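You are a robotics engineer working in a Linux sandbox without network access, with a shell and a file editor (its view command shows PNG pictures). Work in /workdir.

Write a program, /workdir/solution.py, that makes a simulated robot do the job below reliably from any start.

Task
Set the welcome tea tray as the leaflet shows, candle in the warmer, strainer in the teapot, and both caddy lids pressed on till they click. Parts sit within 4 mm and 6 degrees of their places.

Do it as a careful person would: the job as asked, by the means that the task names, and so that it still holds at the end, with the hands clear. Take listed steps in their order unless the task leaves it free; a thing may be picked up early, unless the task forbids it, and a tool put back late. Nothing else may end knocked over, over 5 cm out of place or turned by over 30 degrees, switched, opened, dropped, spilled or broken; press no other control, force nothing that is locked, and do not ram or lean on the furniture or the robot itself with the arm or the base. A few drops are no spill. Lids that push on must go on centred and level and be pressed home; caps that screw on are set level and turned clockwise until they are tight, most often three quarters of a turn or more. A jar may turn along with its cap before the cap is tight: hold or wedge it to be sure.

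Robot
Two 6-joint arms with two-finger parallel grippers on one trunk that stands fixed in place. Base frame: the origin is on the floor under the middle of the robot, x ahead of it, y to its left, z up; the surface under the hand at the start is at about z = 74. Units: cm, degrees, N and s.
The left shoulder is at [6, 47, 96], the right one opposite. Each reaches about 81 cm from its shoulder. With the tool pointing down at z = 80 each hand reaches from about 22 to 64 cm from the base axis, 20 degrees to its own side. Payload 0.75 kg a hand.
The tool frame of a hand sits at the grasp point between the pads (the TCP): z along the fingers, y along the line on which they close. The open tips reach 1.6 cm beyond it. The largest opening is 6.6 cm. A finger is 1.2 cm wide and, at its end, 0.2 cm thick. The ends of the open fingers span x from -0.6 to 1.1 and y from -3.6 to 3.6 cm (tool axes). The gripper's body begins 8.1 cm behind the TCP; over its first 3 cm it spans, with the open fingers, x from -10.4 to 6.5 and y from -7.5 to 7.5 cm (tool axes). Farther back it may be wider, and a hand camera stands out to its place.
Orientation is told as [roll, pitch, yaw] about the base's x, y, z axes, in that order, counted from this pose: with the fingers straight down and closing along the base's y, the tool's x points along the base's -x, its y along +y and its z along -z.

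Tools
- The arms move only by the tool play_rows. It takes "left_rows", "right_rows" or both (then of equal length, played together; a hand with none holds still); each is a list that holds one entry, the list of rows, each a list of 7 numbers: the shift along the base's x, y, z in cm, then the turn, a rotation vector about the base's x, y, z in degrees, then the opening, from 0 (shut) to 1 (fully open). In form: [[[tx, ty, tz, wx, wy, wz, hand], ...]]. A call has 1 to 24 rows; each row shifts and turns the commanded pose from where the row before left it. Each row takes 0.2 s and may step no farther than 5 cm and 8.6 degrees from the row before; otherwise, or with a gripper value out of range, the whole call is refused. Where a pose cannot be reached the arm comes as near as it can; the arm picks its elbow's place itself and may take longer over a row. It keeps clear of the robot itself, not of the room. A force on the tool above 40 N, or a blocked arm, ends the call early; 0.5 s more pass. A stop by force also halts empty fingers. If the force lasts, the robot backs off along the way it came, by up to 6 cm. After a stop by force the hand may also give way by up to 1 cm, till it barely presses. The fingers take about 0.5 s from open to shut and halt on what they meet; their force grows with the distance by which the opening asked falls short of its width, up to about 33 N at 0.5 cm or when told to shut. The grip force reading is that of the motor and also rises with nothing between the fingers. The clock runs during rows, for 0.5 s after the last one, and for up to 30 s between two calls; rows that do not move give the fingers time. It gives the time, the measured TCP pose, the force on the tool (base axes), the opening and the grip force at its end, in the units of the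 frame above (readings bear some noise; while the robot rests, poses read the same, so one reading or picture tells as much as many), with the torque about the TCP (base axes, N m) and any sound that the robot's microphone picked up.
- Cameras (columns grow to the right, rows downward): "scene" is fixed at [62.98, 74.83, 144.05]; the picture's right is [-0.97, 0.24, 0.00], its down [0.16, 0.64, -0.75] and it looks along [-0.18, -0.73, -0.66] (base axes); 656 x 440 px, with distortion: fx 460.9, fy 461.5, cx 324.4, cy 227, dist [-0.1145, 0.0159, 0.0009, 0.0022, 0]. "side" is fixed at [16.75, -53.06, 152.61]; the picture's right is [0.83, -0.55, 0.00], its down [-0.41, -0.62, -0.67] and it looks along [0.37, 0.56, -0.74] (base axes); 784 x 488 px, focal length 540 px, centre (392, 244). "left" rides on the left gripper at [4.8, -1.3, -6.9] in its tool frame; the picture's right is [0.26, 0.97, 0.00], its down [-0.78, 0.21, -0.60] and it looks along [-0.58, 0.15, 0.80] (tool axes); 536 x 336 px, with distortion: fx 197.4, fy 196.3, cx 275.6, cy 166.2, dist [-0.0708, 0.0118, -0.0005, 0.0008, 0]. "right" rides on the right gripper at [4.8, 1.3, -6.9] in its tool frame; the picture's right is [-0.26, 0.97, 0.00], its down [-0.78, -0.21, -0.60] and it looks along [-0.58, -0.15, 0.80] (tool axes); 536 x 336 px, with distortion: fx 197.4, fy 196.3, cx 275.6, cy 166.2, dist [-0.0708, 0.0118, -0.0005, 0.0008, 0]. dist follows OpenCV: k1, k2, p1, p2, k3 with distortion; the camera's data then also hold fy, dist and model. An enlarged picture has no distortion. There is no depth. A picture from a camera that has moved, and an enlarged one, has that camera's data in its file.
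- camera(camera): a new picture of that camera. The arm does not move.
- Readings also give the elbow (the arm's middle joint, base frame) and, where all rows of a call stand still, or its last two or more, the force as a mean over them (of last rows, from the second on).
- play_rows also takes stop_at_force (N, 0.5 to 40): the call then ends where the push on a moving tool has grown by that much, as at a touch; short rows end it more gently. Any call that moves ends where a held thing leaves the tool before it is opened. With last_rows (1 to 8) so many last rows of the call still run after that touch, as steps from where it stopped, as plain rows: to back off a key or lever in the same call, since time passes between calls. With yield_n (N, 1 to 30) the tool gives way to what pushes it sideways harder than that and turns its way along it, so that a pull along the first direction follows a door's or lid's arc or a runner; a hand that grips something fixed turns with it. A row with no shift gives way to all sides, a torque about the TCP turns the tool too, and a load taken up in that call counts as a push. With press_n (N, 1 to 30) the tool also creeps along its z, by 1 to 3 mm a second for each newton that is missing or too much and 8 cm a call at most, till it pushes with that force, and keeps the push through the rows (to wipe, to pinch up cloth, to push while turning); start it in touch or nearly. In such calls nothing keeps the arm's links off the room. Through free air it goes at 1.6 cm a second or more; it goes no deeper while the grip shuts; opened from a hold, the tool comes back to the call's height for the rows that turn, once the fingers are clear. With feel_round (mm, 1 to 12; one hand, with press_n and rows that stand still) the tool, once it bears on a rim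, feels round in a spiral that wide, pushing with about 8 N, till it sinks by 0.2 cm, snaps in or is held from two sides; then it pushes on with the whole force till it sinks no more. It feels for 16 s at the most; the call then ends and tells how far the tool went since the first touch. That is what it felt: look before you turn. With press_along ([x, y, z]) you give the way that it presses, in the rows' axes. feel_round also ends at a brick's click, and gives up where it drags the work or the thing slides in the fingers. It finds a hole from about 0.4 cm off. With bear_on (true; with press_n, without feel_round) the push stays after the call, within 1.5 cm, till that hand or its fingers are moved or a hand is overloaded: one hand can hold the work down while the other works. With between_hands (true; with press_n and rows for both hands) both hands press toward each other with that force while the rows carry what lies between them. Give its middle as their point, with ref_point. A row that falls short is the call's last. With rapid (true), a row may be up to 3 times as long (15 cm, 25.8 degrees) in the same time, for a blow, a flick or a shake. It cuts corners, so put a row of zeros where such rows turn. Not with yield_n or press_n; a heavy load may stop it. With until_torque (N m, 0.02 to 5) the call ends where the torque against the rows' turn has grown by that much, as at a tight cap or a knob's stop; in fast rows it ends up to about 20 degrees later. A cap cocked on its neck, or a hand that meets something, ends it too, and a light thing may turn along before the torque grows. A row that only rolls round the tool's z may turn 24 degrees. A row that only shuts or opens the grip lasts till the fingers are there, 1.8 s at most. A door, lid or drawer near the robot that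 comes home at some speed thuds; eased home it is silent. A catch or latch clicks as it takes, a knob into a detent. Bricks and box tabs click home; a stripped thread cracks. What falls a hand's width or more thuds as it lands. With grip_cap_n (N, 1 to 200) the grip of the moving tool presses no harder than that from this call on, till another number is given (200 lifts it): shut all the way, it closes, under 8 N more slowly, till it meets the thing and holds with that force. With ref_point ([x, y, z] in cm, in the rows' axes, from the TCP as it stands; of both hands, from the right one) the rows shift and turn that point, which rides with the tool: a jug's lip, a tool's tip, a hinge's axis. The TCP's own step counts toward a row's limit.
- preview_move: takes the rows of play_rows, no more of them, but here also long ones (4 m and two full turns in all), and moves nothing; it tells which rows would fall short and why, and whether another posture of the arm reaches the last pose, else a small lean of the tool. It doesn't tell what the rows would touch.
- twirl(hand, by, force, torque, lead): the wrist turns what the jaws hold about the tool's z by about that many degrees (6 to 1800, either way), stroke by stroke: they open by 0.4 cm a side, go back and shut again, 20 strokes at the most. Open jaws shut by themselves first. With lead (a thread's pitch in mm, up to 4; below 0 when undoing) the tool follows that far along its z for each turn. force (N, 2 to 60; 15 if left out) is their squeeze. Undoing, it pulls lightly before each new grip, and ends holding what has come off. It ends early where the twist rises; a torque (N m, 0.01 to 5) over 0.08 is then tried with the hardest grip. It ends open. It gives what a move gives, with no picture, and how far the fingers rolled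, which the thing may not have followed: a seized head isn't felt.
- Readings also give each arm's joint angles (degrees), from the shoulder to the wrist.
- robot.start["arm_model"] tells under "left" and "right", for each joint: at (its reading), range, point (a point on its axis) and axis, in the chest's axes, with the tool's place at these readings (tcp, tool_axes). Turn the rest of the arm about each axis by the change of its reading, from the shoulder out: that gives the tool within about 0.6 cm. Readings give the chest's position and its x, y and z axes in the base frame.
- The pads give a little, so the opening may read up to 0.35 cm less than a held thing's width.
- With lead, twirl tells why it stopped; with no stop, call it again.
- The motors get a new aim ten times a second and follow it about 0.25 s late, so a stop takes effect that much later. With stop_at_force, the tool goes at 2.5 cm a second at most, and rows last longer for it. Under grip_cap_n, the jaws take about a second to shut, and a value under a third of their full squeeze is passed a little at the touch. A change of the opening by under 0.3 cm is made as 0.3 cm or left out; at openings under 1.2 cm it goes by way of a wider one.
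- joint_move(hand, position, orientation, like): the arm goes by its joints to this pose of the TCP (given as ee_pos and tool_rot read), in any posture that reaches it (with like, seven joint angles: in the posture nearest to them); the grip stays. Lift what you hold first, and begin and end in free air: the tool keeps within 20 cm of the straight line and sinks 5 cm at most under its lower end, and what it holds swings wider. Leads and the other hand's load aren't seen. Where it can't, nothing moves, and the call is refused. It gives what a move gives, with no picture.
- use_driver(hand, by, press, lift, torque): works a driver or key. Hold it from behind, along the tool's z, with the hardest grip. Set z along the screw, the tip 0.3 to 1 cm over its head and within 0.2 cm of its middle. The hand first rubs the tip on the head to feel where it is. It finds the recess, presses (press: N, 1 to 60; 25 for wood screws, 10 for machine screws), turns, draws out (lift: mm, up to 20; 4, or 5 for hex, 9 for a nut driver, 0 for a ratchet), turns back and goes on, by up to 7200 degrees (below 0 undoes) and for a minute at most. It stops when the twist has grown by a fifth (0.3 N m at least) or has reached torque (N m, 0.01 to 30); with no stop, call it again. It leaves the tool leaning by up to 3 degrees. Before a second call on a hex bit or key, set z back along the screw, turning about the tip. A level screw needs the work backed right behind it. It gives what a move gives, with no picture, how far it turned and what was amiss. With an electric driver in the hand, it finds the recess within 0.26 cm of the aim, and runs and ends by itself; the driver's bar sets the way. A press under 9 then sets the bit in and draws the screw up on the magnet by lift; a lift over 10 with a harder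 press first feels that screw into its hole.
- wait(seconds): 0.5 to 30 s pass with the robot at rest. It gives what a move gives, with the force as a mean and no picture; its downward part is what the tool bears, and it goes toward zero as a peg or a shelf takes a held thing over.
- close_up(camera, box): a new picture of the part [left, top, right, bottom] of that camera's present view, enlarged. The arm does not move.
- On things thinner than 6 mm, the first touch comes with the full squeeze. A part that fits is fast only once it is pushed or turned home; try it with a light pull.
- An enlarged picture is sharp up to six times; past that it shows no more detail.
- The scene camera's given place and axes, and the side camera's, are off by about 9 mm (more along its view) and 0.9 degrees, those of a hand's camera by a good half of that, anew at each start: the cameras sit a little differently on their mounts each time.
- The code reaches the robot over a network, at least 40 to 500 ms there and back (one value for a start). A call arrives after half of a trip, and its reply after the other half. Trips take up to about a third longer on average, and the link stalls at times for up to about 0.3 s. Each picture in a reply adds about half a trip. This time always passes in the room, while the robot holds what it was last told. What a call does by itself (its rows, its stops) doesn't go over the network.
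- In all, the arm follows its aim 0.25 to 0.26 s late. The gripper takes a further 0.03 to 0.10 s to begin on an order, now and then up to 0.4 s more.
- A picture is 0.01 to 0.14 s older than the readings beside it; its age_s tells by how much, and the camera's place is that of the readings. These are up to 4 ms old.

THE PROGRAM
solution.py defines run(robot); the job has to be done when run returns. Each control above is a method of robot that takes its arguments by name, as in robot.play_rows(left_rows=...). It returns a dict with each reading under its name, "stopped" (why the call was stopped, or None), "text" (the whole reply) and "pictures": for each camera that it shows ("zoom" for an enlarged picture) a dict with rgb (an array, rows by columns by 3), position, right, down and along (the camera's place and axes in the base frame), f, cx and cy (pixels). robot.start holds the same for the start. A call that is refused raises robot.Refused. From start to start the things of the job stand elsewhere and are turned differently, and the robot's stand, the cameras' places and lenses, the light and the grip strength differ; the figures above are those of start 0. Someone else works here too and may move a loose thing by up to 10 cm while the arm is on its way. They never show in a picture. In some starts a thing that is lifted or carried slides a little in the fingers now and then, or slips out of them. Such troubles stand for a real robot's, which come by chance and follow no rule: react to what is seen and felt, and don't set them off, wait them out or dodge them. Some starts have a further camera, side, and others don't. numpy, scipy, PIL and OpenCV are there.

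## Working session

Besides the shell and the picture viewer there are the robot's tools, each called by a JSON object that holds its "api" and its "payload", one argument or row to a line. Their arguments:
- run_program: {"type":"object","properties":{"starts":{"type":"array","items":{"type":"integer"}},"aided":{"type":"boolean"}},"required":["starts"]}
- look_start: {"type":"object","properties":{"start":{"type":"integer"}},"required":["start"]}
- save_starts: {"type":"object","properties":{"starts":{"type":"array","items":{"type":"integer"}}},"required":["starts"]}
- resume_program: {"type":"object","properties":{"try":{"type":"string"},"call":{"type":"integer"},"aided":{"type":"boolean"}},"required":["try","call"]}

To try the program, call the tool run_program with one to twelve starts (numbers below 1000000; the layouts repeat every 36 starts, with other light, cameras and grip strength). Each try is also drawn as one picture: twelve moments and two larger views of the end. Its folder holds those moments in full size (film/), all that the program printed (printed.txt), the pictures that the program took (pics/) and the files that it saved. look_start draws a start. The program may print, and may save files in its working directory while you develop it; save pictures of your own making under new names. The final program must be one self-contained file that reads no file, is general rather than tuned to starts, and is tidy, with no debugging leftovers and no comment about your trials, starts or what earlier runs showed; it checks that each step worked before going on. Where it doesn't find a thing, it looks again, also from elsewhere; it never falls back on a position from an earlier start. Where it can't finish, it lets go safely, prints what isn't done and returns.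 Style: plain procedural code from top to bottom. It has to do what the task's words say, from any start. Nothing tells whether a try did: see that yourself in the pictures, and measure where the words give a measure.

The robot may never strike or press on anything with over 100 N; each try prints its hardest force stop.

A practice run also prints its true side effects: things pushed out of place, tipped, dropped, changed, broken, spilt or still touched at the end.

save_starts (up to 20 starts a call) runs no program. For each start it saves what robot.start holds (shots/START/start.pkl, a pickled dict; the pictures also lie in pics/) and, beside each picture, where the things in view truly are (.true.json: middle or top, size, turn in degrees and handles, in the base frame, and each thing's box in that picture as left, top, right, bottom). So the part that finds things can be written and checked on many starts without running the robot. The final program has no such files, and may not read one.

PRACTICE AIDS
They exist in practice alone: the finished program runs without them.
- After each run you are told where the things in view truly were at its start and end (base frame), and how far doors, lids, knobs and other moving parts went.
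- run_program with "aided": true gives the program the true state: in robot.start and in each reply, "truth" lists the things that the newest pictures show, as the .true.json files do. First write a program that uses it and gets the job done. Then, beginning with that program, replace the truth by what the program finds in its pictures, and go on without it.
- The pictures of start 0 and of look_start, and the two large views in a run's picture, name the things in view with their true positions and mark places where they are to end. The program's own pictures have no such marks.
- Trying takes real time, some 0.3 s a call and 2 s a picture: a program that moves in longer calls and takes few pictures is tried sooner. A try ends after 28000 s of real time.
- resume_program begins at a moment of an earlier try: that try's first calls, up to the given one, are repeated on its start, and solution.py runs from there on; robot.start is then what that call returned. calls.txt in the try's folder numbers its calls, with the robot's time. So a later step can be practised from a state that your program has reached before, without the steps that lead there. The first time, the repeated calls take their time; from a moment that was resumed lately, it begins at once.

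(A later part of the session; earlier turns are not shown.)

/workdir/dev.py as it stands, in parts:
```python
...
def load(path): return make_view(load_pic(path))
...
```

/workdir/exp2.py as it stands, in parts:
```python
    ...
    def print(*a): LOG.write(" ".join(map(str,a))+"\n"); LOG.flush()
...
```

{"api": "run_program", "payload": {
  "starts": [362,364,365,369,371,373,377,379,383,388,390,393]
}}

```text
start 362: the program ran to its end; ended at 734 s after 498 calls; force stops 0; side effects: none; picture: runs/025_start362/film.png
truly, at the start (base frame, cm): welcome tea tray middle [52.5, 2.0, 75.0], turned -95.0 degrees; teapot warmer middle [33.7, 21.7, 76.1], turned 98.0 degrees; warmer candle middle [36.9, -1.3, 74.8], turned 175.0 degrees; steel warmer ring middle [46.8, 29.8, 74.8], turned 125.0 degrees; green teapot middle [59.6, 27.2, 77.7], turned 88.0 degrees; tea strainer middle [35.2, 9.2, 76.5], turned 81.0 degrees; teapot lid middle [34.7, -11.4, 75.5], turned -110.0 degrees; white tea cup middle [53.2, -22.0, 76.6], turned -172.0 degrees; white tea cup middle [66.2, -36.0, 76.6], turned 135.0 degrees; milk portion middle [35.2, -19.1, 75.2], turned 97.0 degrees; milk portion middle [72.0, -21.7, 75.2], turned 93.0 degrees; green tea caddy middle [46.9, -29.9, 77.0], turned -52.0 degrees; red tea caddy middle [38.4, -37.9, 77.0], turned -169.0 degrees; caddy lid middle [44.6, -17.9, 74.8], turned 3.0 degrees; caddy lid middle [32.0, -29.1, 74.8], turned -150.0 degrees; thin red candle middle [39.3, -44.0, 77.9], turned 90.0 degrees
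truly, at the end (base frame, cm): welcome tea tray middle [52.6, 2.0, 75.0], turned -95.0 degrees; teapot warmer middle [56.9, 9.7, 76.7], turned 141.0 degrees; warmer candle middle [56.9, 9.6, 75.8], turned -160.0 degrees; steel warmer ring middle [56.9, 9.6, 79.0], turned 83.0 degrees; green teapot middle [56.4, 9.4, 82.7], turned -154.0 degrees; tea strainer middle [56.8, 9.7, 84.9], turned 96.0 degrees; teapot lid middle [56.7, 9.8, 88.3], turned -85.0 degrees; white tea cup middle [47.2, 0.5, 77.2], turned -126.0 degrees; white tea cup middle [46.5, -7.3, 77.2], turned 156.0 degrees; milk portion middle [47.3, 13.3, 75.9], turned -162.0 degrees; milk portion middle [46.8, 7.8, 75.9], turned 89.0 degrees; green tea caddy middle [57.2, -1.4, 77.6], turned 28.0 degrees; red tea caddy middle [56.7, -8.3, 77.6], turned -88.0 degrees; caddy lid middle [57.2, -1.4, 80.3], turned 84.0 degrees; caddy lid middle [56.7, -8.3, 80.3], turned -54.0 degrees; thin red candle middle [39.3, -44.0, 77.9], turned 90.0 degrees
the hand does not get at the teapot
The tray is set.

start 364: the program ran to its end; ended at 640 s after 383 calls; force stops 0; side effects: none; picture: runs/025_start364/film.png
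truly, at the start (base frame, cm): welcome tea tray middle [51.2, -1.4, 75.0], turned -90.0 degrees; teapot warmer middle [30.2, 22.0, 76.1], turned 144.0 degrees; warmer candle middle [35.9, 7.6, 74.8], turned 33.0 degrees; steel warmer ring middle [44.3, 22.2, 74.8], turned 169.0 degrees; green teapot middle [59.3, 22.5, 77.7], turned 90.0 degrees; tea strainer middle [33.2, -2.0, 76.5], turned 96.0 degrees; teapot lid middle [36.5, -9.7, 75.5], turned 88.0 degrees; white tea cup middle [52.0, -26.2, 76.6], turned 46.0 degrees; white tea cup middle [49.5, -41.0, 76.6], turned 73.0 degrees; milk portion middle [32.0, -19.9, 75.2], turned -88.0 degrees; milk portion middle [30.6, -35.6, 75.2], turned 152.0 degrees; green tea caddy middle [60.4, -29.5, 77.0], turned -71.0 degrees; red tea caddy middle [38.4, -22.7, 77.0], turned -110.0 degrees; caddy lid middle [70.7, -35.6, 74.8], turned 66.0 degrees; caddy lid middle [39.6, -38.5, 74.8], turned -5.0 degrees; leaf sprig middle [34.3, 37.0, 76.4], turned -96.0 degrees
truly, at the end (base frame, cm): welcome tea tray middle [51.2, -1.4, 75.0], turned -90.0 degrees; teapot warmer middle [54.9, 6.5, 76.7], turned -154.0 degrees; warmer candle middle [55.0, 6.5, 75.8], turned 58.0 degrees; steel warmer ring middle [55.0, 6.3, 79.0], turned 137.0 degrees; green teapot middle [54.5, 6.0, 82.7], turned -151.0 degrees; tea strainer middle [54.9, 6.3, 84.9], turned 125.0 degrees; teapot lid middle [54.8, 6.4, 88.3], turned 108.0 degrees; white tea cup middle [46.0, -3.4, 77.2], turned 67.0 degrees; white tea cup middle [46.0, -11.2, 77.2], turned 33.0 degrees; milk portion middle [45.0, 9.4, 75.9], turned 36.0 degrees; milk portion middle [45.1, 3.9, 75.9], turned -90.0 degrees; green tea caddy middle [56.2, -4.5, 77.6], turned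 -55.0 degrees; red tea caddy middle [56.2, -11.4, 77.6], turned -115.0 degrees; caddy lid middle [56.2, -4.5, 80.3], turned 96.0 degrees; caddy lid middle [56.2, -11.4, 80.3], turned 71.0 degrees; thin red candle middle [39.3, -49.0, 77.9], turned 90.0 degrees
The tray is set.

start 365: the program ran to its end; ended at 718 s after 440 calls; force stops 0; side effects: none; picture: runs/025_start365/film.png
truly, at the start (base frame, cm): welcome tea tray middle [55.6, 13.0, 75.0], turned -87.0 degrees; teapot warmer middle [37.1, 36.0, 76.1], turned 116.0 degrees; warmer candle middle [36.5, 25.1, 74.8], turned -136.0 degrees; steel warmer ring middle [52.2, 35.6, 74.8], turned 176.0 degrees; green teapot middle [64.3, 37.5, 77.7], turned 90.0 degrees; tea strainer middle [35.9, 15.2, 76.5], turned 73.0 degrees; teapot lid middle [35.6, 5.6, 75.5], turned -32.0 degrees; white tea cup middle [72.7, -16.8, 76.6], turned -6.0 degrees; white tea cup middle [57.2, -23.0, 76.6], turned 115.0 degrees; milk portion middle [36.0, -3.9, 75.2], turned -113.0 degrees; milk portion middle [71.6, 16.7, 75.2], turned 137.0 degrees; green tea caddy middle [41.5, -12.9, 77.0], turned 23.0 degrees; red tea caddy middle [55.0, -11.2, 77.0], turned -26.0 degrees; caddy lid middle [65.5, -26.5, 74.8], turned -94.0 degrees; caddy lid middle [63.1, -10.0, 74.8], turned -98.0 degrees; wooden zebra middle [37.1, -56.9, 76.3], turned 85.0 degrees
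truly, at the end (base frame, cm): welcome tea tray middle [55.7, 12.9, 75.0], turned -87.0 degrees; teapot warmer middle [59.0, 21.0, 76.7], turned 67.0 degrees; warmer candle middle [59.0, 21.0, 75.8], turned -129.0 degrees; steel warmer ring middle [58.9, 21.1, 79.0], turned -169.0 degrees; green teapot middle [58.4, 20.9, 82.7], turned -147.0 degrees; tea strainer middle [59.0, 21.2, 84.9], turned 91.0 degrees; teapot lid middle [59.0, 21.2, 88.3], turned -14.0 degrees; white tea cup middle [50.6, 10.7, 77.2], turned 28.0 degrees; white tea cup middle [50.9, 2.9, 77.2], turned 152.0 degrees; milk portion middle [49.3, 17.8, 75.9], turned -81.0 degrees; milk portion middle [49.0, 23.5, 75.9], turned 33.0 degrees; green tea caddy middle [60.7, 10.2, 77.6], turned 95.0 degrees; red tea caddy middle [61.1, 3.2, 77.6], turned 39.0 degrees; caddy lid middle [61.1, 3.2, 80.3], turned -1.0 degrees; caddy lid middle [60.7, 10.2, 80.3], turned -30.0 degrees; leaf sprig middle [39.3, 52.0, 76.4], turned -96.0 degrees
the lid is not where it was
The tray is set.

start 369: the program ran to its end; ended at 1060 s after 495 calls; force stops 0; side effects: none; picture: runs/025_start369/film.png
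truly, at the start (base frame, cm): welcome tea tray middle [53.3, 12.9, 75.0], turned -87.0 degrees; teapot warmer middle [32.2, 35.7, 76.1], turned 131.0 degrees; warmer candle middle [34.3, 20.5, 74.8], turned -123.0 degrees; steel warmer ring middle [46.8, 39.3, 74.8], turned -8.0 degrees; green teapot middle [59.3, 37.6, 77.7], turned 90.0 degrees; tea strainer middle [33.4, 11.4, 76.5], turned 90.0 degrees; teapot lid middle [36.5, 3.1, 75.5], turned 103.0 degrees; white tea cup middle [52.7, -17.4, 76.6], turned 88.0 degrees; white tea cup middle [70.1, -24.5, 76.6], turned 142.0 degrees; milk portion middle [28.6, -3.5, 75.2], turned -128.0 degrees; milk portion middle [27.2, 21.6, 75.2], turned -98.0 degrees; green tea caddy middle [40.2, -13.4, 77.0], turned -85.0 degrees; red tea caddy middle [32.7, -25.2, 77.0], turned -4.0 degrees; caddy lid middle [40.5, -22.8, 74.8], turned 135.0 degrees; caddy lid middle [51.8, -8.4, 74.8], turned 97.0 degrees; thin red candle middle [39.3, -34.0, 77.9], turned 90.0 degrees
truly, at the end (base frame, cm): welcome tea tray middle [53.3, 12.9, 75.0], turned -87.0 degrees; teapot warmer middle [56.6, 21.0, 76.7], turned 86.0 degrees; warmer candle middle [56.5, 21.1, 75.8], turned -110.0 degrees; steel warmer ring middle [56.6, 20.9, 79.0], turned -59.0 degrees; green teapot middle [56.1, 20.6, 82.7], turned -147.0 degrees; tea strainer middle [56.5, 20.8, 84.9], turned 114.0 degrees; teapot lid middle [56.6, 20.8, 88.3], turned 125.0 degrees; white tea cup middle [48.2, 10.7, 77.2], turned 41.0 degrees; white tea cup middle [48.5, 2.9, 77.2], turned 174.0 degrees; milk portion middle [46.6, 23.3, 75.9], turned -50.0 degrees; milk portion middle [46.8, 17.9, 75.9], turned 25.0 degrees; green tea caddy middle [58.4, 10.1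, 77.6], turned -99.0 degrees; red tea caddy middle [58.7, 3.2, 77.6], turned 120.0 degrees; caddy lid middle [58.4, 10.1, 80.3], turned -170.0 degrees; caddy lid middle [58.7, 3.2, 80.3], turned 148.0 degrees; leaf sprig middle [34.3, 52.0, 76.4], turned -96.0 degrees
the left arm was stopped in row 7 (left hand): the held thing left the tool; the commanded pose is now the measured one
the right arm was stopped in row 5 (right hand): the held thing left the tool; the commanded pose is now the measured one
The tray is set.

start 371: the program ran to its end; ended at 701 s after 434 calls; force stops 0; side effects: none; picture: runs/025_start371/film.png
truly, at the start (base frame, cm): welcome tea tray middle [58.3, 2.2, 75.0], turned -89.0 degrees; teapot warmer middle [40.1, 26.5, 76.1], turned -170.0 degrees; warmer candle middle [40.2, 16.5, 74.8], turned 123.0 degrees; steel warmer ring middle [51.6, 23.5, 74.8], turned 90.0 degrees; green teapot middle [63.4, 26.8, 77.7], turned 95.0 degrees; tea strainer middle [41.9, 3.6, 76.5], turned 71.0 degrees; teapot lid middle [40.4, -7.3, 75.5], turned 97.0 degrees; white tea cup middle [66.8, -20.7, 76.6], turned -69.0 degrees; white tea cup middle [69.4, -34.5, 76.6], turned 53.0 degrees; milk portion middle [33.0, -2.0, 75.2], turned 12.0 degrees; milk portion middle [38.8, -14.9, 75.2], turned -107.0 degrees; green tea caddy middle [55.7, -35.4, 77.0], turned -113.0 degrees; red tea caddy middle [39.0, -36.7, 77.0], turned -75.0 degrees; caddy lid middle [55.8, -18.2, 74.8], turned -178.0 degrees; caddy lid middle [53.1, -26.6, 74.8], turned -102.0 degrees; leaf sprig middle [39.3, 42.0, 76.4], turned -96.0 degrees
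truly, at the end (base frame, cm): welcome tea tray middle [56.2, 3.3, 75.0], turned -81.0 degrees; teapot warmer middle [58.7, 11.7, 76.7], turned 146.0 degrees; warmer candle middle [58.7, 11.7, 75.8], turned 128.0 degrees; steel warmer ring middle [58.7, 11.6, 79.0], turned 56.0 degrees; green teapot middle [58.1, 11.3, 82.7], turned -140.0 degrees; tea strainer middle [58.5, 11.8, 84.9], turned 85.0 degrees; teapot lid middle [58.5, 11.7, 88.3], turned 121.0 degrees; white tea cup middle [51.4, 0.5, 77.2], turned -50.0 degrees; white tea cup middle [52.6, -7.2, 77.2], turned 97.0 degrees; milk portion middle [48.4, 13.0, 75.9], turned 32.0 degrees; milk portion middle [49.3, 7.4, 75.9], turned -98.0 degrees; green tea caddy middle [61.7, 1.2, 77.6], turned 10.0 degrees; red tea caddy middle [62.7, -5.9, 77.6], turned 54.0 degrees; caddy lid middle [61.7, 1.2, 80.3], turned 121.0 degrees; caddy lid middle [62.7, -5.9, 80.3], turned -162.0 degrees; thin red candle middle [44.3, -44.0, 77.9], turned 90.0 degrees
The tray is set.

start 373: the program ran to its end; ended at 798 s after 543 calls; force stops 1, the hardest at 40 N; side effects: none; picture: runs/025_start373/film.png
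truly, at the start (base frame, cm): welcome tea tray middle [52.2, 1.7, 75.0], turned -93.0 degrees; teapot warmer middle [34.4, 29.9, 76.1], turned -174.0 degrees; warmer candle middle [31.1, 19.4, 74.8], turned -3.0 degrees; steel warmer ring middle [47.7, 28.9, 74.8], turned 165.0 degrees; green teapot middle [62.4, 26.4, 77.7], turned 90.0 degrees; tea strainer middle [34.7, 12.4, 76.5], turned 84.0 degrees; teapot lid middle [34.4, -5.5, 75.5], turned -44.0 degrees; white tea cup middle [61.4, -20.5, 76.6], turned -1.0 degrees; white tea cup middle [71.8, -26.7, 76.6], turned -123.0 degrees; milk portion middle [30.5, -14.9, 75.2], turned -55.0 degrees; milk portion middle [30.7, -27.7, 75.2], turned 133.0 degrees; green tea caddy middle [38.9, -21.5, 77.0], turned -77.0 degrees; red tea caddy middle [52.9, -19.6, 77.0], turned -29.0 degrees; caddy lid middle [62.2, -31.1, 74.8], turned 51.0 degrees; caddy lid middle [51.6, -26.8, 74.8], turned 87.0 degrees; thin red candle middle [39.3, -44.0, 77.9], turned 90.0 degrees
truly, at the end (base frame, cm): welcome tea tray middle [52.2, 1.8, 75.0], turned -93.0 degrees; teapot warmer middle [56.2, 9.5, 76.7], turned 123.0 degrees; warmer candle middle [56.3, 9.4, 75.8], turned -10.0 degrees; steel warmer ring middle [56.1, 9.5, 79.0], turned 111.0 degrees; green teapot middle [55.6, 9.3, 82.7], turned -152.0 degrees; tea strainer middle [56.1, 9.5, 84.9], turned 95.0 degrees; teapot lid middle [56.1, 9.5, 88.3], turned -17.0 degrees; white tea cup middle [46.9, 0.0, 77.2], turned 22.0 degrees; white tea cup middle [46.5, -7.8, 77.2], turned -96.0 degrees; milk portion middle [46.6, 12.9, 75.9], turned 18.0 degrees; milk portion middle [46.2, 7.3, 75.9], turned 0.0 degrees; green tea caddy middle [57.0, -1.5, 77.6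], turned -173.0 degrees; red tea caddy middle [56.6, -8.6, 77.6], turned -21.0 degrees; caddy lid middle [57.0, -1.5, 80.3], turned 82.0 degrees; caddy lid middle [56.6, -8.6, 80.3], turned 94.0 degrees; thin red candle middle [39.3, -44.0, 77.9], turned 90.0 degrees
the left arm was stopped in row 6 (left hand): the held thing left the tool; the commanded pose is now the measured one
the right arm was stopped in row 5 (right hand): the force on the tool passed its limit at 40 N (the readings are from after the stop); the commanded pose is now the measured one
The tray is set.

start 377: the program ran to its end; ended at 638 s after 397 calls; force stops 0; side effects: none; picture: runs/025_start377/film.png
truly, at the start (base frame, cm): welcome tea tray middle [54.3, 2.5, 75.0], turned -88.0 degrees; teapot warmer middle [33.5, 30.0, 76.1], turned -78.0 degrees; warmer candle middle [28.7, 11.5, 74.8], turned -13.0 degrees; steel warmer ring middle [50.2, 25.7, 74.8], turned 106.0 degrees; green teapot middle [68.5, 28.4, 77.7], turned 95.0 degrees; tea strainer middle [34.8, 19.2, 76.5], turned -91.0 degrees; teapot lid middle [32.0, -6.1, 75.5], turned -47.0 degrees; white tea cup middle [60.9, -19.6, 76.6], turned -113.0 degrees; white tea cup middle [50.8, -18.5, 76.6], turned -174.0 degrees; milk portion middle [31.7, -17.8, 75.2], turned 21.0 degrees; milk portion middle [50.5, -32.2, 75.2], turned -89.0 degrees; green tea caddy middle [42.1, -26.7, 77.0], turned 141.0 degrees; red tea caddy middle [32.6, 4.6, 77.0], turned 115.0 degrees; caddy lid middle [41.7, -36.0, 74.8], turned -79.0 degrees; caddy lid middle [33.6, -26.5, 74.8], turned -50.0 degrees; thin red candle middle [39.3, -44.0, 77.9], turned 90.0 degrees
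truly, at the end (base frame, cm): welcome tea tray middle [54.3, 2.5, 75.0], turned -88.0 degrees; teapot warmer middle [57.6, 10.7, 76.7], turned -139.0 degrees; warmer candle middle [57.7, 10.7, 75.8], turned 93.0 degrees; steel warmer ring middle [57.6, 10.8, 79.0], turned 67.0 degrees; green teapot middle [57.2, 10.5, 82.7], turned -148.0 degrees; tea strainer middle [57.6, 10.7, 84.9], turned -65.0 degrees; teapot lid middle [57.5, 10.8, 88.3], turned -14.0 degrees; white tea cup middle [49.5, -7.5, 77.2], turned -105.0 degrees; white tea cup middle [49.2, 0.3, 77.2], turned -157.0 degrees; milk portion middle [47.6, 13.1, 75.9], turned 19.0 degrees; milk portion middle [48.0, 7.5, 75.9], turned -2.0 degrees; green tea caddy middle [59.4, -0.4, 77.6], turned -104.0 degrees; red tea caddy middle [59.6, -7.3, 77.6], turned 76.0 degrees; caddy lid middle [59.4, -0.4, 80.3], turned 63.0 degrees; caddy lid middle [59.6, -7.3, 80.3], turned 57.0 degrees; thin red candle middle [39.3, -44.0, 77.9], turned 90.0 degrees
The tray is set.

start 379: the program ran to its end; ended at 938 s after 510 calls; force stops 0; side effects: none; picture: runs/025_start379/film.png
truly, at the start (base frame, cm): welcome tea tray middle [61.2, -4.2, 75.0], turned 96.0 degrees; teapot warmer middle [34.8, 25.0, 76.1], turned -1.0 degrees; warmer candle middle [41.9, -18.3, 74.8], turned -75.0 degrees; steel warmer ring middle [46.9, 23.4, 74.8], turned 6.0 degrees; green teapot middle [65.7, 22.3, 77.7], turned 76.0 degrees; tea strainer middle [42.9, 0.8, 76.5], turned 49.0 degrees; teapot lid middle [37.5, 10.1, 75.5], turned 160.0 degrees; white tea cup middle [78.1, -36.5, 76.6], turned -134.0 degrees; white tea cup middle [61.2, -39.2, 76.6], turned 72.0 degrees; milk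 portion middle [35.7, -13.6, 75.2], turned -78.0 degrees; milk portion middle [53.6, -42.9, 75.2], turned 116.0 degrees; green tea caddy middle [44.9, -41.6, 77.0], turned 63.0 degrees; red tea caddy middle [51.2, -33.6, 77.0], turned 163.0 degrees; caddy lid middle [63.6, -28.4, 74.8], turned -55.0 degrees; caddy lid middle [37.6, -28.3, 74.8], turned -141.0 degrees; thin red candle middle [44.3, -49.0, 77.9], turned 90.0 degrees
truly, at the end (base frame, cm): welcome tea tray middle [53.3, -0.1, 75.0], turned 72.0 degrees; teapot warmer middle [47.3, -6.6, 76.7], turned -115.0 degrees; warmer candle middle [47.4, -6.6, 75.8], turned -72.0 degrees; steel warmer ring middle [47.3, -6.6, 79.0], turned -61.0 degrees; green teapot middle [47.9, -6.5, 82.7], turned 12.0 degrees; tea strainer middle [47.5, -6.5, 84.9], turned 31.0 degrees; teapot lid middle [47.6, -6.4, 88.3], turned 146.0 degrees; white tea cup middle [61.3, 7.6, 77.2], turned -174.0 degrees; white tea cup middle [58.9, 0.2, 77.2], turned 109.0 degrees; milk portion middle [55.8, -12.3, 75.9], turned -40.0 degrees; milk portion middle [57.7, -6.9, 75.9], turned -64.0 degrees; green tea caddy middle [49.5, 4.3, 77.6], turned 62.0 degrees; red tea caddy middle [51.6, 11.0, 77.6], turned -157.0 degrees; caddy lid middle [51.6, 11.0, 80.3], turned 38.0 degrees; caddy lid middle [49.5, 4.3, 80.3], turned 82.0 degrees; thin red candle middle [44.3, -49.0, 77.9], turned 90.0 degrees
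the cap 2 is not where it was
The tray is set.

start 383: the program ran to its end; ended at 691 s after 434 calls; force stops 0; side effects: none; picture: runs/025_start383/film.png
truly, at the start (base frame, cm): welcome tea tray middle [54.6, 3.2, 75.0], turned -90.0 degrees; teapot warmer middle [33.1, 34.2, 76.1], turned -33.0 degrees; warmer candle middle [31.6, 10.3, 74.8], turned 21.0 degrees; steel warmer ring middle [46.1, 25.2, 74.8], turned 92.0 degrees; green teapot middle [60.5, 30.1, 77.7], turned 99.0 degrees; tea strainer middle [30.4, -0.9, 76.5], turned 85.0 degrees; teapot lid middle [30.3, -21.5, 75.5], turned 14.0 degrees; white tea cup middle [75.3, -22.6, 76.6], turned 56.0 degrees; white tea cup middle [62.2, -26.5, 76.6], turned 174.0 degrees; milk portion middle [34.0, -8.6, 75.2], turned -81.0 degrees; milk portion middle [61.5, -16.6, 75.2], turned 102.0 degrees; green tea caddy middle [49.4, -27.9, 77.0], turned 59.0 degrees; red tea caddy middle [41.9, -29.4, 77.0], turned -29.0 degrees; caddy lid middle [31.1, -32.2, 74.8], turned -149.0 degrees; caddy lid middle [47.8, -19.9, 74.8], turned -30.0 degrees; thin red candle middle [49.3, -39.0, 77.9], turned 90.0 degrees
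truly, at the end (base frame, cm): welcome tea tray middle [54.6, 3.2, 75.0], turned -90.0 degrees; teapot warmer middle [58.3, 11.1, 76.7], turned -110.0 degrees; warmer candle middle [58.2, 11.2, 75.8], turned 45.0 degrees; steel warmer ring middle [58.3, 11.0, 79.0], turned 57.0 degrees; green teapot middle [57.9, 10.8, 82.7], turned -148.0 degrees; tea strainer middle [58.4, 11.2, 84.9], turned 150.0 degrees; teapot lid middle [58.5, 11.2, 88.3], turned 59.0 degrees; white tea cup middle [49.4, -6.6, 77.2], turned 139.0 degrees; white tea cup middle [49.4, 1.2, 77.2], turned -178.0 degrees; milk portion middle [48.4, 14.0, 75.9], turned -56.0 degrees; milk portion middle [48.5, 8.4, 75.9], turned 162.0 degrees; green tea caddy middle [59.6, 0.1, 77.6], turned 161.0 degrees; red tea caddy middle [59.7, -6.8, 77.6], turned -113.0 degrees; caddy lid middle [59.7, -6.8, 80.3], turned -35.0 degrees; caddy lid middle [59.6, 0.1, 80.3], turned 73.0 degrees; thin red candle middle [39.3, -39.0, 77.9], turned 90.0 degrees
The tray is set.

start 388: the program ran to its end; ended at 809 s after 463 calls; force stops 0; side effects: none; picture: runs/025_start388/film.png
truly, at the start (base frame, cm): welcome tea tray middle [56.5, -8.7, 75.0], turned -91.0 degrees; teapot warmer middle [38.0, 18.9, 76.1], turned -175.0 degrees; warmer candle middle [41.6, 3.8, 74.8], turned 56.0 degrees; steel warmer ring middle [50.6, 17.3, 74.8], turned 64.0 degrees; green teapot middle [63.7, 17.6, 77.7], turned 88.0 degrees; tea strainer middle [39.8, -4.6, 76.5], turned -26.0 degrees; teapot lid middle [33.6, 8.8, 75.5], turned 76.0 degrees; white tea cup middle [36.4, -16.8, 76.6], turned -27.0 degrees; white tea cup middle [65.3, -32.6, 76.6], turned -155.0 degrees; milk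 portion middle [42.3, -34.9, 75.2], turned 113.0 degrees; milk portion middle [40.4, -42.2, 75.2], turned -113.0 degrees; green tea caddy middle [38.8, -25.6, 77.0], turned 4.0 degrees; red tea caddy middle [53.0, -30.5, 77.0], turned -1.0 degrees; caddy lid middle [51.4, -44.8, 74.8], turned 157.0 degrees; caddy lid middle [70.6, -43.4, 74.8], turned 110.0 degrees; thin red candle middle [44.3, -54.0, 77.9], turned 90.0 degrees
truly, at the end (base frame, cm): welcome tea tray middle [52.3, -10.7, 75.0], turned -68.0 degrees; teapot warmer middle [52.7, -2.0, 76.7], turned 136.0 degrees; warmer candle middle [52.7, -2.0, 75.8], turned 2.0 degrees; steel warmer ring middle [52.8, -2.0, 79.0], turned 20.0 degrees; green teapot middle [52.6, -2.4, 82.7], turned -130.0 degrees; tea strainer middle [52.9, -2.0, 84.9], turned -25.0 degrees; teapot lid middle [52.8, -2.1, 88.3], turned 58.0 degrees; white tea cup middle [48.2, -14.5, 77.2], turned -26.0 degrees; white tea cup middle [51.1, -21.8, 77.2], turned -114.0 degrees; milk portion middle [42.6, -3.0, 75.9], turned 128.0 degrees; milk portion middle [44.6, -8.2, 75.9], turned -111.0 degrees; green tea caddy middle [58.1, -11.6, 77.6], turned 35.0 degrees; red tea caddy middle [60.6, -18.2, 77.6], turned 5.0 degrees; caddy lid middle [58.1, -11.6, 80.3], turned -114.0 degrees; caddy lid middle [60.6, -18.2, 80.3], turned 155.0 degrees; thin red candle middle [44.3, -54.0, 77.9], turned 90.0 degrees
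The tray is set.

start 390: the program ran to its end; ended at 792 s after 497 calls; force stops 0; side effects: none; picture: runs/025_start390/film.png
truly, at the start (base frame, cm): welcome tea tray middle [57.6, -2.7, 75.0], turned -89.0 degrees; teapot warmer middle [37.5, 12.2, 76.1], turned 80.0 degrees; warmer candle middle [32.9, -13.1, 74.8], turned -32.0 degrees; steel warmer ring middle [50.1, 20.5, 74.8], turned 77.0 degrees; green teapot middle [63.9, 21.7, 77.7], turned 96.0 degrees; tea strainer middle [40.6, -15.4, 76.5], turned 176.0 degrees; teapot lid middle [38.4, -37.8, 75.5], turned -75.0 degrees; white tea cup middle [65.8, -41.3, 76.6], turned 136.0 degrees; white tea cup middle [59.0, -32.1, 76.6], turned -8.0 degrees; milk portion middle [39.3, -25.2, 75.2], turned -71.0 degrees; milk portion middle [41.1, -3.7, 75.2], turned 62.0 degrees; green tea caddy middle [54.0, -40.2, 77.0], turned -60.0 degrees; red tea caddy middle [55.6, -22.7, 77.0], turned -168.0 degrees; caddy lid middle [64.4, -23.0, 74.8], turned 99.0 degrees; caddy lid middle [51.3, -32.1, 74.8], turned 174.0 degrees; thin red candle middle [44.3, -49.0, 77.9], turned 90.0 degrees
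truly, at the end (base frame, cm): welcome tea tray middle [54.0, -0.5, 75.0], turned -81.0 degrees; teapot warmer middle [56.4, 7.9, 76.7], turned 68.0 degrees; warmer candle middle [56.3, 7.9, 75.8], turned 21.0 degrees; steel warmer ring middle [56.3, 7.8, 79.0], turned 48.0 degrees; green teapot middle [55.9, 7.5, 82.7], turned -142.0 degrees; tea strainer middle [56.4, 7.8, 84.9], turned -150.0 degrees; teapot lid middle [56.5, 7.8, 88.3], turned -66.0 degrees; white tea cup middle [50.4, -11.0, 77.2], turned -136.0 degrees; white tea cup middle [49.2, -3.3, 77.2], turned 16.0 degrees; milk portion middle [47.2, 3.6, 75.9], turned 180.0 degrees; milk portion middle [46.3, 9.2, 75.9], turned 51.0 degrees; green tea caddy middle [59.4, -2.8, 77.6], turned 50.0 degrees; red tea caddy middle [60.5, -9.6, 77.6], turned -164.0 degrees; caddy lid middle [59.4, -2.8, 80.3], turned 149.0 degrees; caddy lid middle [60.5, -9.6, 80.3], turned -172.0 degrees; thin red candle middle [44.3, -49.0, 77.9], turned 90.0 degrees
the left arm was stopped in row 6 (left hand): the held thing left the tool; the commanded pose is now the measured one
the left arm was stopped in row 5 (left hand): the held thing left the tool; the commanded pose is now the measured one
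The tray is set.

start 393: the program ran to its end; ended at 783 s after 467 calls; force stops 0; side effects: none; picture: runs/025_start393/film.png
truly, at the start (base frame, cm): welcome tea tray middle [50.8, -4.0, 75.0], turned -90.0 degrees; teapot warmer middle [32.7, 20.6, 76.1], turned -162.0 degrees; warmer candle middle [65.6, -9.2, 74.8], turned -73.0 degrees; steel warmer ring middle [48.3, 20.1, 74.8], turned 165.0 degrees; green teapot middle [62.1, 21.9, 77.7], turned 83.0 degrees; tea strainer middle [31.7, 7.0, 76.5], turned -20.0 degrees; teapot lid middle [31.4, -40.8, 75.5], turned 53.0 degrees; white tea cup middle [43.4, -36.5, 76.6], turned 119.0 degrees; white tea cup middle [67.0, -39.1, 76.6], turned -88.0 degrees; milk portion middle [29.4, -17.4, 75.2], turned 143.0 degrees; milk portion middle [57.4, -24.2, 75.2], turned -13.0 degrees; green tea caddy middle [40.7, -27.7, 77.0], turned -31.0 degrees; red tea caddy middle [33.0, -32.2, 77.0], turned 66.0 degrees; caddy lid middle [65.9, -18.0, 74.8], turned 87.0 degrees; caddy lid middle [36.4, -4.5, 74.8], turned 86.0 degrees; thin red candle middle [39.3, -49.0, 77.9], turned 90.0 degrees
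truly, at the end (base frame, cm): welcome tea tray middle [51.5, -2.2, 75.0], turned -90.0 degrees; teapot warmer middle [55.1, 5.8, 76.7], turned -106.0 degrees; warmer candle middle [55.1, 5.8, 75.8], turned 21.0 degrees; steel warmer ring middle [55.0, 5.7, 79.0], turned 143.0 degrees; green teapot middle [54.6, 5.4, 82.7], turned -151.0 degrees; tea strainer middle [55.0, 5.7, 84.9], turned 31.0 degrees; teapot lid middle [55.0, 5.7, 88.3], turned -126.0 degrees; white tea cup middle [46.3, -4.2, 77.2], turned 153.0 degrees; white tea cup middle [46.2, -12.0, 77.2], turned -60.0 degrees; milk portion middle [45.2, 3.1, 75.9], turned -108.0 degrees; milk portion middle [45.4, 8.6, 75.9], turned 17.0 degrees; green tea caddy middle [56.5, -5.2, 77.6], turned 49.0 degrees; red tea caddy middle [56.3, -12.3, 77.6], turned 134.0 degrees; caddy lid middle [56.3, -12.3, 80.3], turned 91.0 degrees; caddy lid middle [56.5, -5.2, 80.3], turned 75.0 degrees; thin red candle middle [39.3, -49.0, 77.9], turned 90.0 degrees
the left arm was stopped in row 6 (left hand): the held thing left the tool; the commanded pose is now the measured one
The tray is set.
```

```bash
cd /workdir && cat > e025.txt <<'E'
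362 52.6 2.0 -95 56.9 9.7 56.9 9.6 56.4 9.4 -154 56.8 9.7 56.7 9.8 47.2 0.5 46.5 -7.3 47.3 13.3 46.8 7.8 57.2 -1.4 56.7 -8.3
364 51.2 -1.4 -90 54.9 6.5 55.0 6.3 54.5 6.0 -151 54.9 6.3 54.8 6.4 46.0 -3.4 46.0 -11.2 45.0 9.4 45.1 3.9 56.2 -4.5 56.2 -11.4
365 55.7 12.9 -87 59.0 21.0 58.9 21.1 58.4 20.9 -147 59.0 21.2 59.0 21.2 50.6 10.7 50.9 2.9 49.3 17.8 49.0 23.5 60.7 10.2 61.1 3.2
369 53.3 12.9 -87 56.6 21.0 56.6 20.9 56.1 20.6 -147 56.5 20.8 56.6 20.8 48.2 10.7 48.5 2.9 46.6 23.3 46.8 17.9 58.4 10.1 58.7 3.2
371 56.2 3.3 -81 58.7 11.7 58.7 11.6 58.1 11.3 -140 58.5 11.8 58.5 11.7 51.4 0.5 52.6 -7.2 48.4 13.0 49.3 7.4 61.7 1.2 62.7 -5.9
373 52.2 1.8 -93 56.2 9.5 56.1 9.5 55.6 9.3 -152 56.1 9.5 56.1 9.5 46.9 0.0 46.5 -7.8 46.6 12.9 46.2 7.3 57.0 -1.5 56.6 -8.6
377 54.3 2.5 -88 57.6 10.7 57.6 10.8 57.2 10.5 -148 57.6 10.7 57.5 10.8 49.5 -7.5 49.2 0.3 47.6 13.1 48.0 7.5 59.4 -0.4 59.6 -7.3
379 53.3 -0.1 72 47.3 -6.6 47.3 -6.6 47.9 -6.5 12 47.5 -6.5 47.6 -6.4 61.3 7.6 58.9 0.2 55.8 -12.3 57.7 -6.9 49.5 4.3 51.6 11.0
383 54.6 3.2 -90 58.3 11.1 58.3 11.0 57.9 10.8 -148 58.4 11.2 58.5 11.2 49.4 -6.6 49.4 1.2 48.4 14.0 48.5 8.4 59.6 0.1 59.7 -6.8
388 52.3 -10.7 -68 52.7 -2.0 52.8 -2.0 52.6 -2.4 -130 52.9 -2.0 52.8 -2.1 48.2 -14.5 51.1 -21.8 42.6 -3.0 44.6 -8.2 58.1 -11.6 60.6 -18.2
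390 54.0 -0.5 -81 56.4 7.9 56.3 7.8 55.9 7.5 -142 56.4 7.8 56.5 7.8 50.4 -11.0 49.2 -3.3 47.2 3.6 46.3 9.2 59.4 -2.8 60.5 -9.6
393 51.5 -2.2 -90 55.1 5.8 55.0 5.7 54.6 5.4 -151 55.0 5.7 55.0 5.7 46.3 -4.2 46.2 -12.0 45.2 3.1 45.4 8.6 56.5 -5.2 56.3 -12.3
E
python3 ends3.py e025.txt; head -5 runs/025_start373/calls.txt; grep -n -i "stop\|snap\|click\|thud" runs/025_start373/calls.txt | head -20; ls runs/025_start373 runs/025_start373/film
```

```text
362 warm 0.02 ring 0.09 teap 0.08 stra 0.09 lid 0.22 cupA 0.07 cupB 0.14 milk 0.08 milk 0.09 gree 0.16 red 0.23 | max 0.23 turn +1.0
364 warm 0.13 ring 0.35 teap 0.39 stra 0.32 lid 0.22 cupA 0.01 cupB 0.11 milk 0.09 milk 0.09 gree 0.05 red 0.15 | max 0.39 turn -0.8
365 warm 0.10 ring 0.05 teap 0.16 stra 0.13 lid 0.13 cupA 0.05 cupB 0.14 milk 0.06 milk 0.04 gree 0.19 red 0.21 | max 0.21 turn +0.5
369 warm 0.10 ring 0.19 teap 0.21 stra 0.28 lid 0.28 cupA 0.05 cupB 0.14 milk 0.17 milk 0.09 gree 0.06 red 0.21 | max 0.28 turn +0.5
371 warm 0.20 ring 0.26 teap 0.17 stra 0.02 lid 0.09 cupA 0.03 cupB 0.10 milk 0.07 milk 0.12 gree 0.14 red 0.05 | max 0.26 turn +1.2
373 warm 0.13 ring 0.18 teap 0.20 stra 0.18 lid 0.18 cupA 0.06 cupB 0.04 milk 0.07 milk 0.10 gree 0.06 red 0.09 | max 0.20 turn +1.1
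377 warm 0.04 ring 0.14 teap 0.11 stra 0.04 lid 0.18 cupA 0.11 cupB 0.02 milk 0.11 milk 0.09 gree 0.07 red 0.17 | max 0.18 turn -0.1
379 warm 0.09 ring 0.09 teap 0.03 stra 0.16 lid 0.30 cupA 0.12 cupB 0.03 milk 0.05 milk 0.16 gree 0.06 red 0.11 | max 0.30 turn +0.1
383 warm 0.15 ring 0.24 teap 0.19 stra 0.19 lid 0.29 cupA 0.11 cupB 0.01 milk 0.06 milk 0.10 gree 0.07 red 0.16 | max 0.29 turn +2.1
388 warm 0.10 ring 0.15 teap 0.27 stra 0.24 lid 0.23 cupA 0.02 cupB 0.05 milk 0.11 milk 0.07 gree 0.06 red 0.13 | max 0.27 turn -1.7
390 warm 0.11 ring 0.19 teap 0.18 stra 0.19 lid 0.25 cupA 0.10 cupB 0.03 milk 0.18 milk 0.11 gree 0.08 red 0.15 | max 0.25 turn -0.8
393 warm 0.06 ring 0.19 teap 0.20 stra 0.19 lid 0.19 cupA 0.03 cupB 0.08 milk 0.14 milk 0.10 gree 0.07 red 0.17 | max 0.20 turn -0.6
1 1.8 s joint_move
2 3.4 s joint_move
3 6.4 s play_rows
4 6.4 s camera
5 9.2 s play_rows
runs/025_start373:
calls.txt
film
film.png
pics
printed.txt
solution.py

runs/025_start373/film:
00_0s.png
01_36s.png
02_73s.png
03_109s.png
04_155s.png
05_193s.png
06_271s.png
07_338s.png
08_469s.png
09_642s.png
10_713s.png
11_798s.png
```

View /workdir/runs/025_start373/film.png

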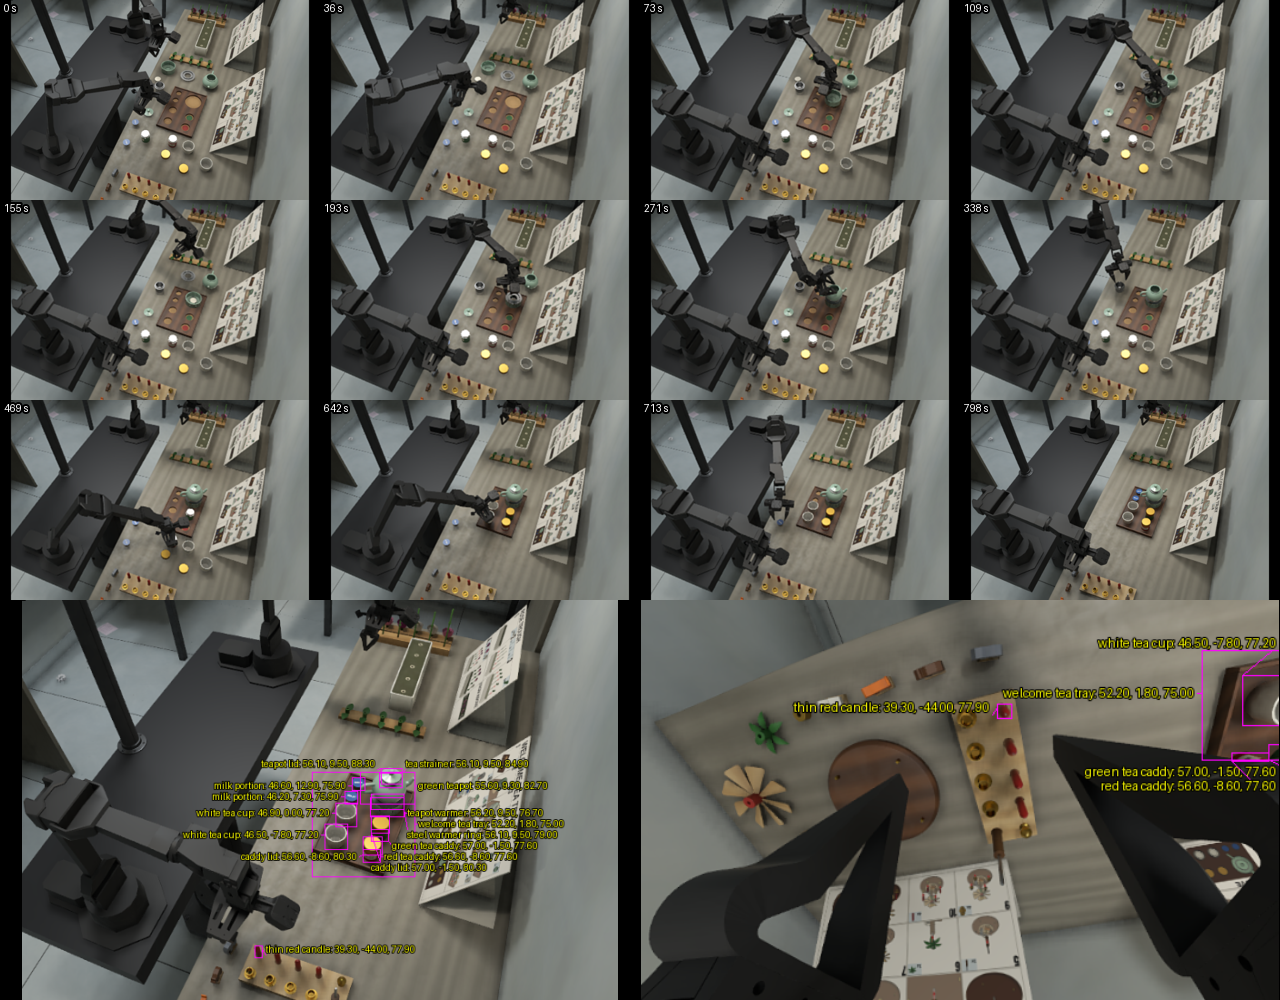

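```bash
cd /workdir && cat > ends4.py <<'E'
import sys, numpy as np
np.set_printoptions(precision=2,suppress=True,linewidth=200,floatmode='fixed')
P=dict(warmer=(-8.03,3.6),green=(3.03,5.03),red=(10.13,5.03),cups=[(2.02,-5.2),(9.92,-5.2)],milk=[(-10.85,-6.2),(-5.23,-6.2)])
rows=[]
for f in sys.argv[1:]:
  for line in open(f):
    w=line.split(); n=list(map(float,w[1:])); t=np.array(n[:2]); yaw=n[2]; r=n[3:]
    pot=np.array(r[4:6])-.5*np.array([np.cos(np.radians(r[6])),np.sin(np.radians(r[6]))])
    pts=dict(warmer=r[0:2],ring=r[2:4],teapot=pot,strainer=r[7:9],lid=r[9:11],cupA=r[11:13],cupB=r[13:15],milkA=r[15:17],milkB=r[17:19],green=r[19:21],red=r[21:23])
    def loc(y):
        c,s=np.cos(np.radians(y)),np.sin(np.radians(y)); R=np.array([[c,s],[-s,c]]); L={k:R@(np.array(p)-t) for k,p in pts.items()}
        for a,b in (('cupA','cupB'),('milkA','milkB')):
            if L[a][0]>L[b][0]: L[a],L[b]=L[b],L[a]
        return L
    G=dict(warmer=P['warmer'],cupA=P['cups'][0],cupB=P['cups'][1],milkA=P['milk'][0],milkB=P['milk'][1],green=P['green'],red=P['red'])
    y=min(np.arange(yaw-.5,yaw+.51,.05),key=lambda y:sum(np.sum((loc(y)[k]-G[k])**2) for k in G))
    rows.append(loc(y))
for k in rows[0]:
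    A=np.array([r[k] for r in rows]); print('%-9s'%k,A.mean(0),'sd',A.std(0),'min',A.min(0),'max',A.max(0))
for a,b in (('ring','warmer'),('teapot','ring'),('strainer','teapot'),('lid','strainer')):
    A=np.array([r[a]-r[b] for r in rows]); print(a,'-',b,A.mean(0),np.sort(np.hypot(*A.T)))
E
python3 ends4.py e024.txt e025.txt; ls shots | head -3; python3 - <<'E'
import json,glob
f=sorted(glob.glob('/workdir/shots/*/pics/*scene*.true.json'))[0]; print(f); d=json.load(open(f))
for t in (d if isinstance(d,list) else d.get('things',d)): print(str(t)[:330])
E
```

```text
warmer    [-7.98  3.62] sd [0.06 0.07] min [-8.10  3.49] max [-7.90  3.76]
ring      [-7.96  3.61] sd [0.12 0.09] min [-8.20  3.43] max [-7.72  3.77]
teapot    [-7.97  3.57] sd [0.12 0.10] min [-8.15  3.38] max [-7.66  3.79]
strainer  [-7.98  3.59] sd [0.12 0.09] min [-8.21  3.44] max [-7.72  3.79]
lid       [-7.97  3.59] sd [0.13 0.12] min [-8.25  3.40] max [-7.75  3.89]
cupA      [ 2.01 -5.20] sd [0.03 0.03] min [ 1.94 -5.26] max [ 2.08 -5.15]
cupB      [ 9.82 -5.20] sd [0.03 0.03] min [ 9.75 -5.27] max [ 9.89 -5.14]
milkA     [-10.79  -6.21] sd [0.06 0.06] min [-10.91  -6.32] max [-10.68  -6.12]
milkB     [-5.21 -6.20] sd [0.06 0.08] min [-5.31 -6.34] max [-5.09 -6.10]
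green     [3.00 4.98] sd [0.05 0.05] min [2.92 4.88] max [3.09 5.11]
red       [10.01  4.99] sd [0.06 0.06] min [9.90 4.88] max [10.15  5.12]
ring - warmer [ 0.01 -0.01] [0.00 0.00 0.00 0.00 0.00 0.00 0.10 0.10 0.10 0.10 0.10 0.10 0.10 0.10 0.10 0.10 0.10 0.10 0.14 0.14 0.14 0.14 0.14 0.22]
teapot - ring [-0.01 -0.04] [0.01 0.01 0.04 0.04 0.05 0.06 0.07 0.07 0.07 0.08 0.08 0.08 0.09 0.09 0.09 0.09 0.09 0.10 0.11 0.11 0.12 0.12 0.21 0.22]
strainer - teapot [-0.01  0.02] [0.03 0.05 0.06 0.07 0.07 0.07 0.07 0.07 0.09 0.09 0.11 0.11 0.11 0.11 0.11 0.14 0.14 0.14 0.15 0.15 0.17 0.18 0.18 0.25]
lid - strainer [0.02 0.01] [0.00 0.00 0.00 0.00 0.00 0.10 0.10 0.10 0.10 0.10 0.10 0.10 0.10 0.10 0.10 0.14 0.14 0.14 0.14 0.14 0.14 0.14 0.14 0.20]
0
1
10
/workdir/shots/0/pics/000_scene.true.json
{'name': 'welcome tea tray', 'centre': [55.1, 6.9, 75.0], 'size': [29.2, 20.2, 2.1], 'yaw': -85.0, 'tilt': 0, 'foot_top_z': [74.0, 76.1], 'box': [230, 206, 358, 328]}
{'name': 'teapot warmer', 'centre': [37.6, 32.6, 76.1], 'size': [9.2, 9.2, 4.2], 'yaw': 144.0, 'tilt': 0, 'foot_top_z': [74.0, 78.2], 'box': [384, 312, 440, 369]}
{'name': 'warmer candle', 'centre': [34.7, 22.6, 74.8], 'size': [3.8, 3.8, 1.6], 'yaw': -84.0, 'tilt': 0, 'foot_top_z': [74.0, 75.6], 'box': [396, 289, 416, 309]}
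{'name': 'steel warmer ring', 'centre': [52.0, 32.1, 74.8], 'size': [9.2, 9.2, 1.7], 'yaw': -78.0, 'tilt': 0, 'foot_top_z': [74.0, 75.7], 'box': [305, 336, 358, 382]}
{'name': 'green teapot', 'centre': [64.3, 32.5, 77.7], 'size': [15.5, 9.6, 7.4], 'yaw': 90.0, 'tilt': 0, 'foot_top_z': [74.0, 81.4], 'box': [231, 320, 289, 407]}
{'name': 'tea strainer', 'centre': [36.6, 8.8, 76.5], 'size': [6.0, 6.0, 5.0], 'yaw': 107.0, 'tilt': 0, 'foot_top_z': [74.0, 79.0], 'box': [361, 231, 390, 263]}
{'name': 'teapot lid', 'centre': [49.5, -15.2, 75.5], 'size': [5.4, 5.4, 3.1], 'yaw': 125.0, 'tilt': 0, 'foot_top_z': [74.0, 77.1], 'box': [284, 187, 306, 203]}
{'name': 'white tea cup', 'centre': [74.3, -20.4, 76.6], 'size': [5.8, 5.7, 5.2], 'yaw': -106.0, 'tilt': 0, 'foot_top_z': [74.0, 79.2], 'box': [179, 176, 205, 205]}
{'name': 'white tea cup', 'centre': [70.8, -31.0, 76.6], 'size': [5.8, 5.7, 5.2], 'yaw': 100.0, 'tilt': 0, 'foot_top_z': [74.0, 79.2], 'box': [193, 153, 217, 179]}
{'name': 'milk portion', 'centre': [52.4, -29.4, 75.2], 'size': [3.4, 3.4, 2.5], 'yaw': -109.0, 'tilt': 0, 'foot_top_z': [74.0, 76.5], 'box': [268, 157, 282, 171]}
{'name': 'milk portion', 'centre': [50.0, -23.0, 75.2], 'size': [3.4, 3.4, 2.5], 'yaw': 27.0, 'tilt': 0, 'foot_top_z': [74.0, 76.5], 'box': [281, 168, 294, 184]}
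{'name': 'green tea caddy', 'centre': [42.1, -23.4, 77.0], 'size': [4.4, 4.4, 6.0], 'yaw': -92.0, 'tilt': 0, 'foot_top_z': [74.0, 80.0], 'box': [308, 153, 325, 180]}
{'name': 'red tea caddy', 'centre': [38.0, -16.4, 77.0], 'size': [4.4, 4.4, 6.0], 'yaw': 148.0, 'tilt': 0, 'foot_top_z': [74.0, 80.0], 'box': [330, 165, 348, 194]}
{'name': 'caddy lid', 'centre': [43.1, -30.6, 74.8], 'size': [4.8, 4.8, 1.6], 'yaw': -140.0, 'tilt': 0, 'foot_top_z': [74.0, 75.6], 'box': [299, 153, 312, 167]}
{'name': 'caddy lid', 'centre': [59.6, -16.1, 74.8], 'size': [4.8, 4.8, 1.6], 'yaw': -30.0, 'tilt': 0, 'foot_top_z': [74.0, 75.6], 'box': [245, 191, 264, 208]}
{'name': 'thin red candle', 'centre': [44.3, -39.0, 77.9], 'size': [1.3, 1.3, 6.2], 'yaw': 90.0, 'tilt': 0, 'foot_top_z': [74.8, 81.0], 'box': [295, 125, 300, 143]}
```

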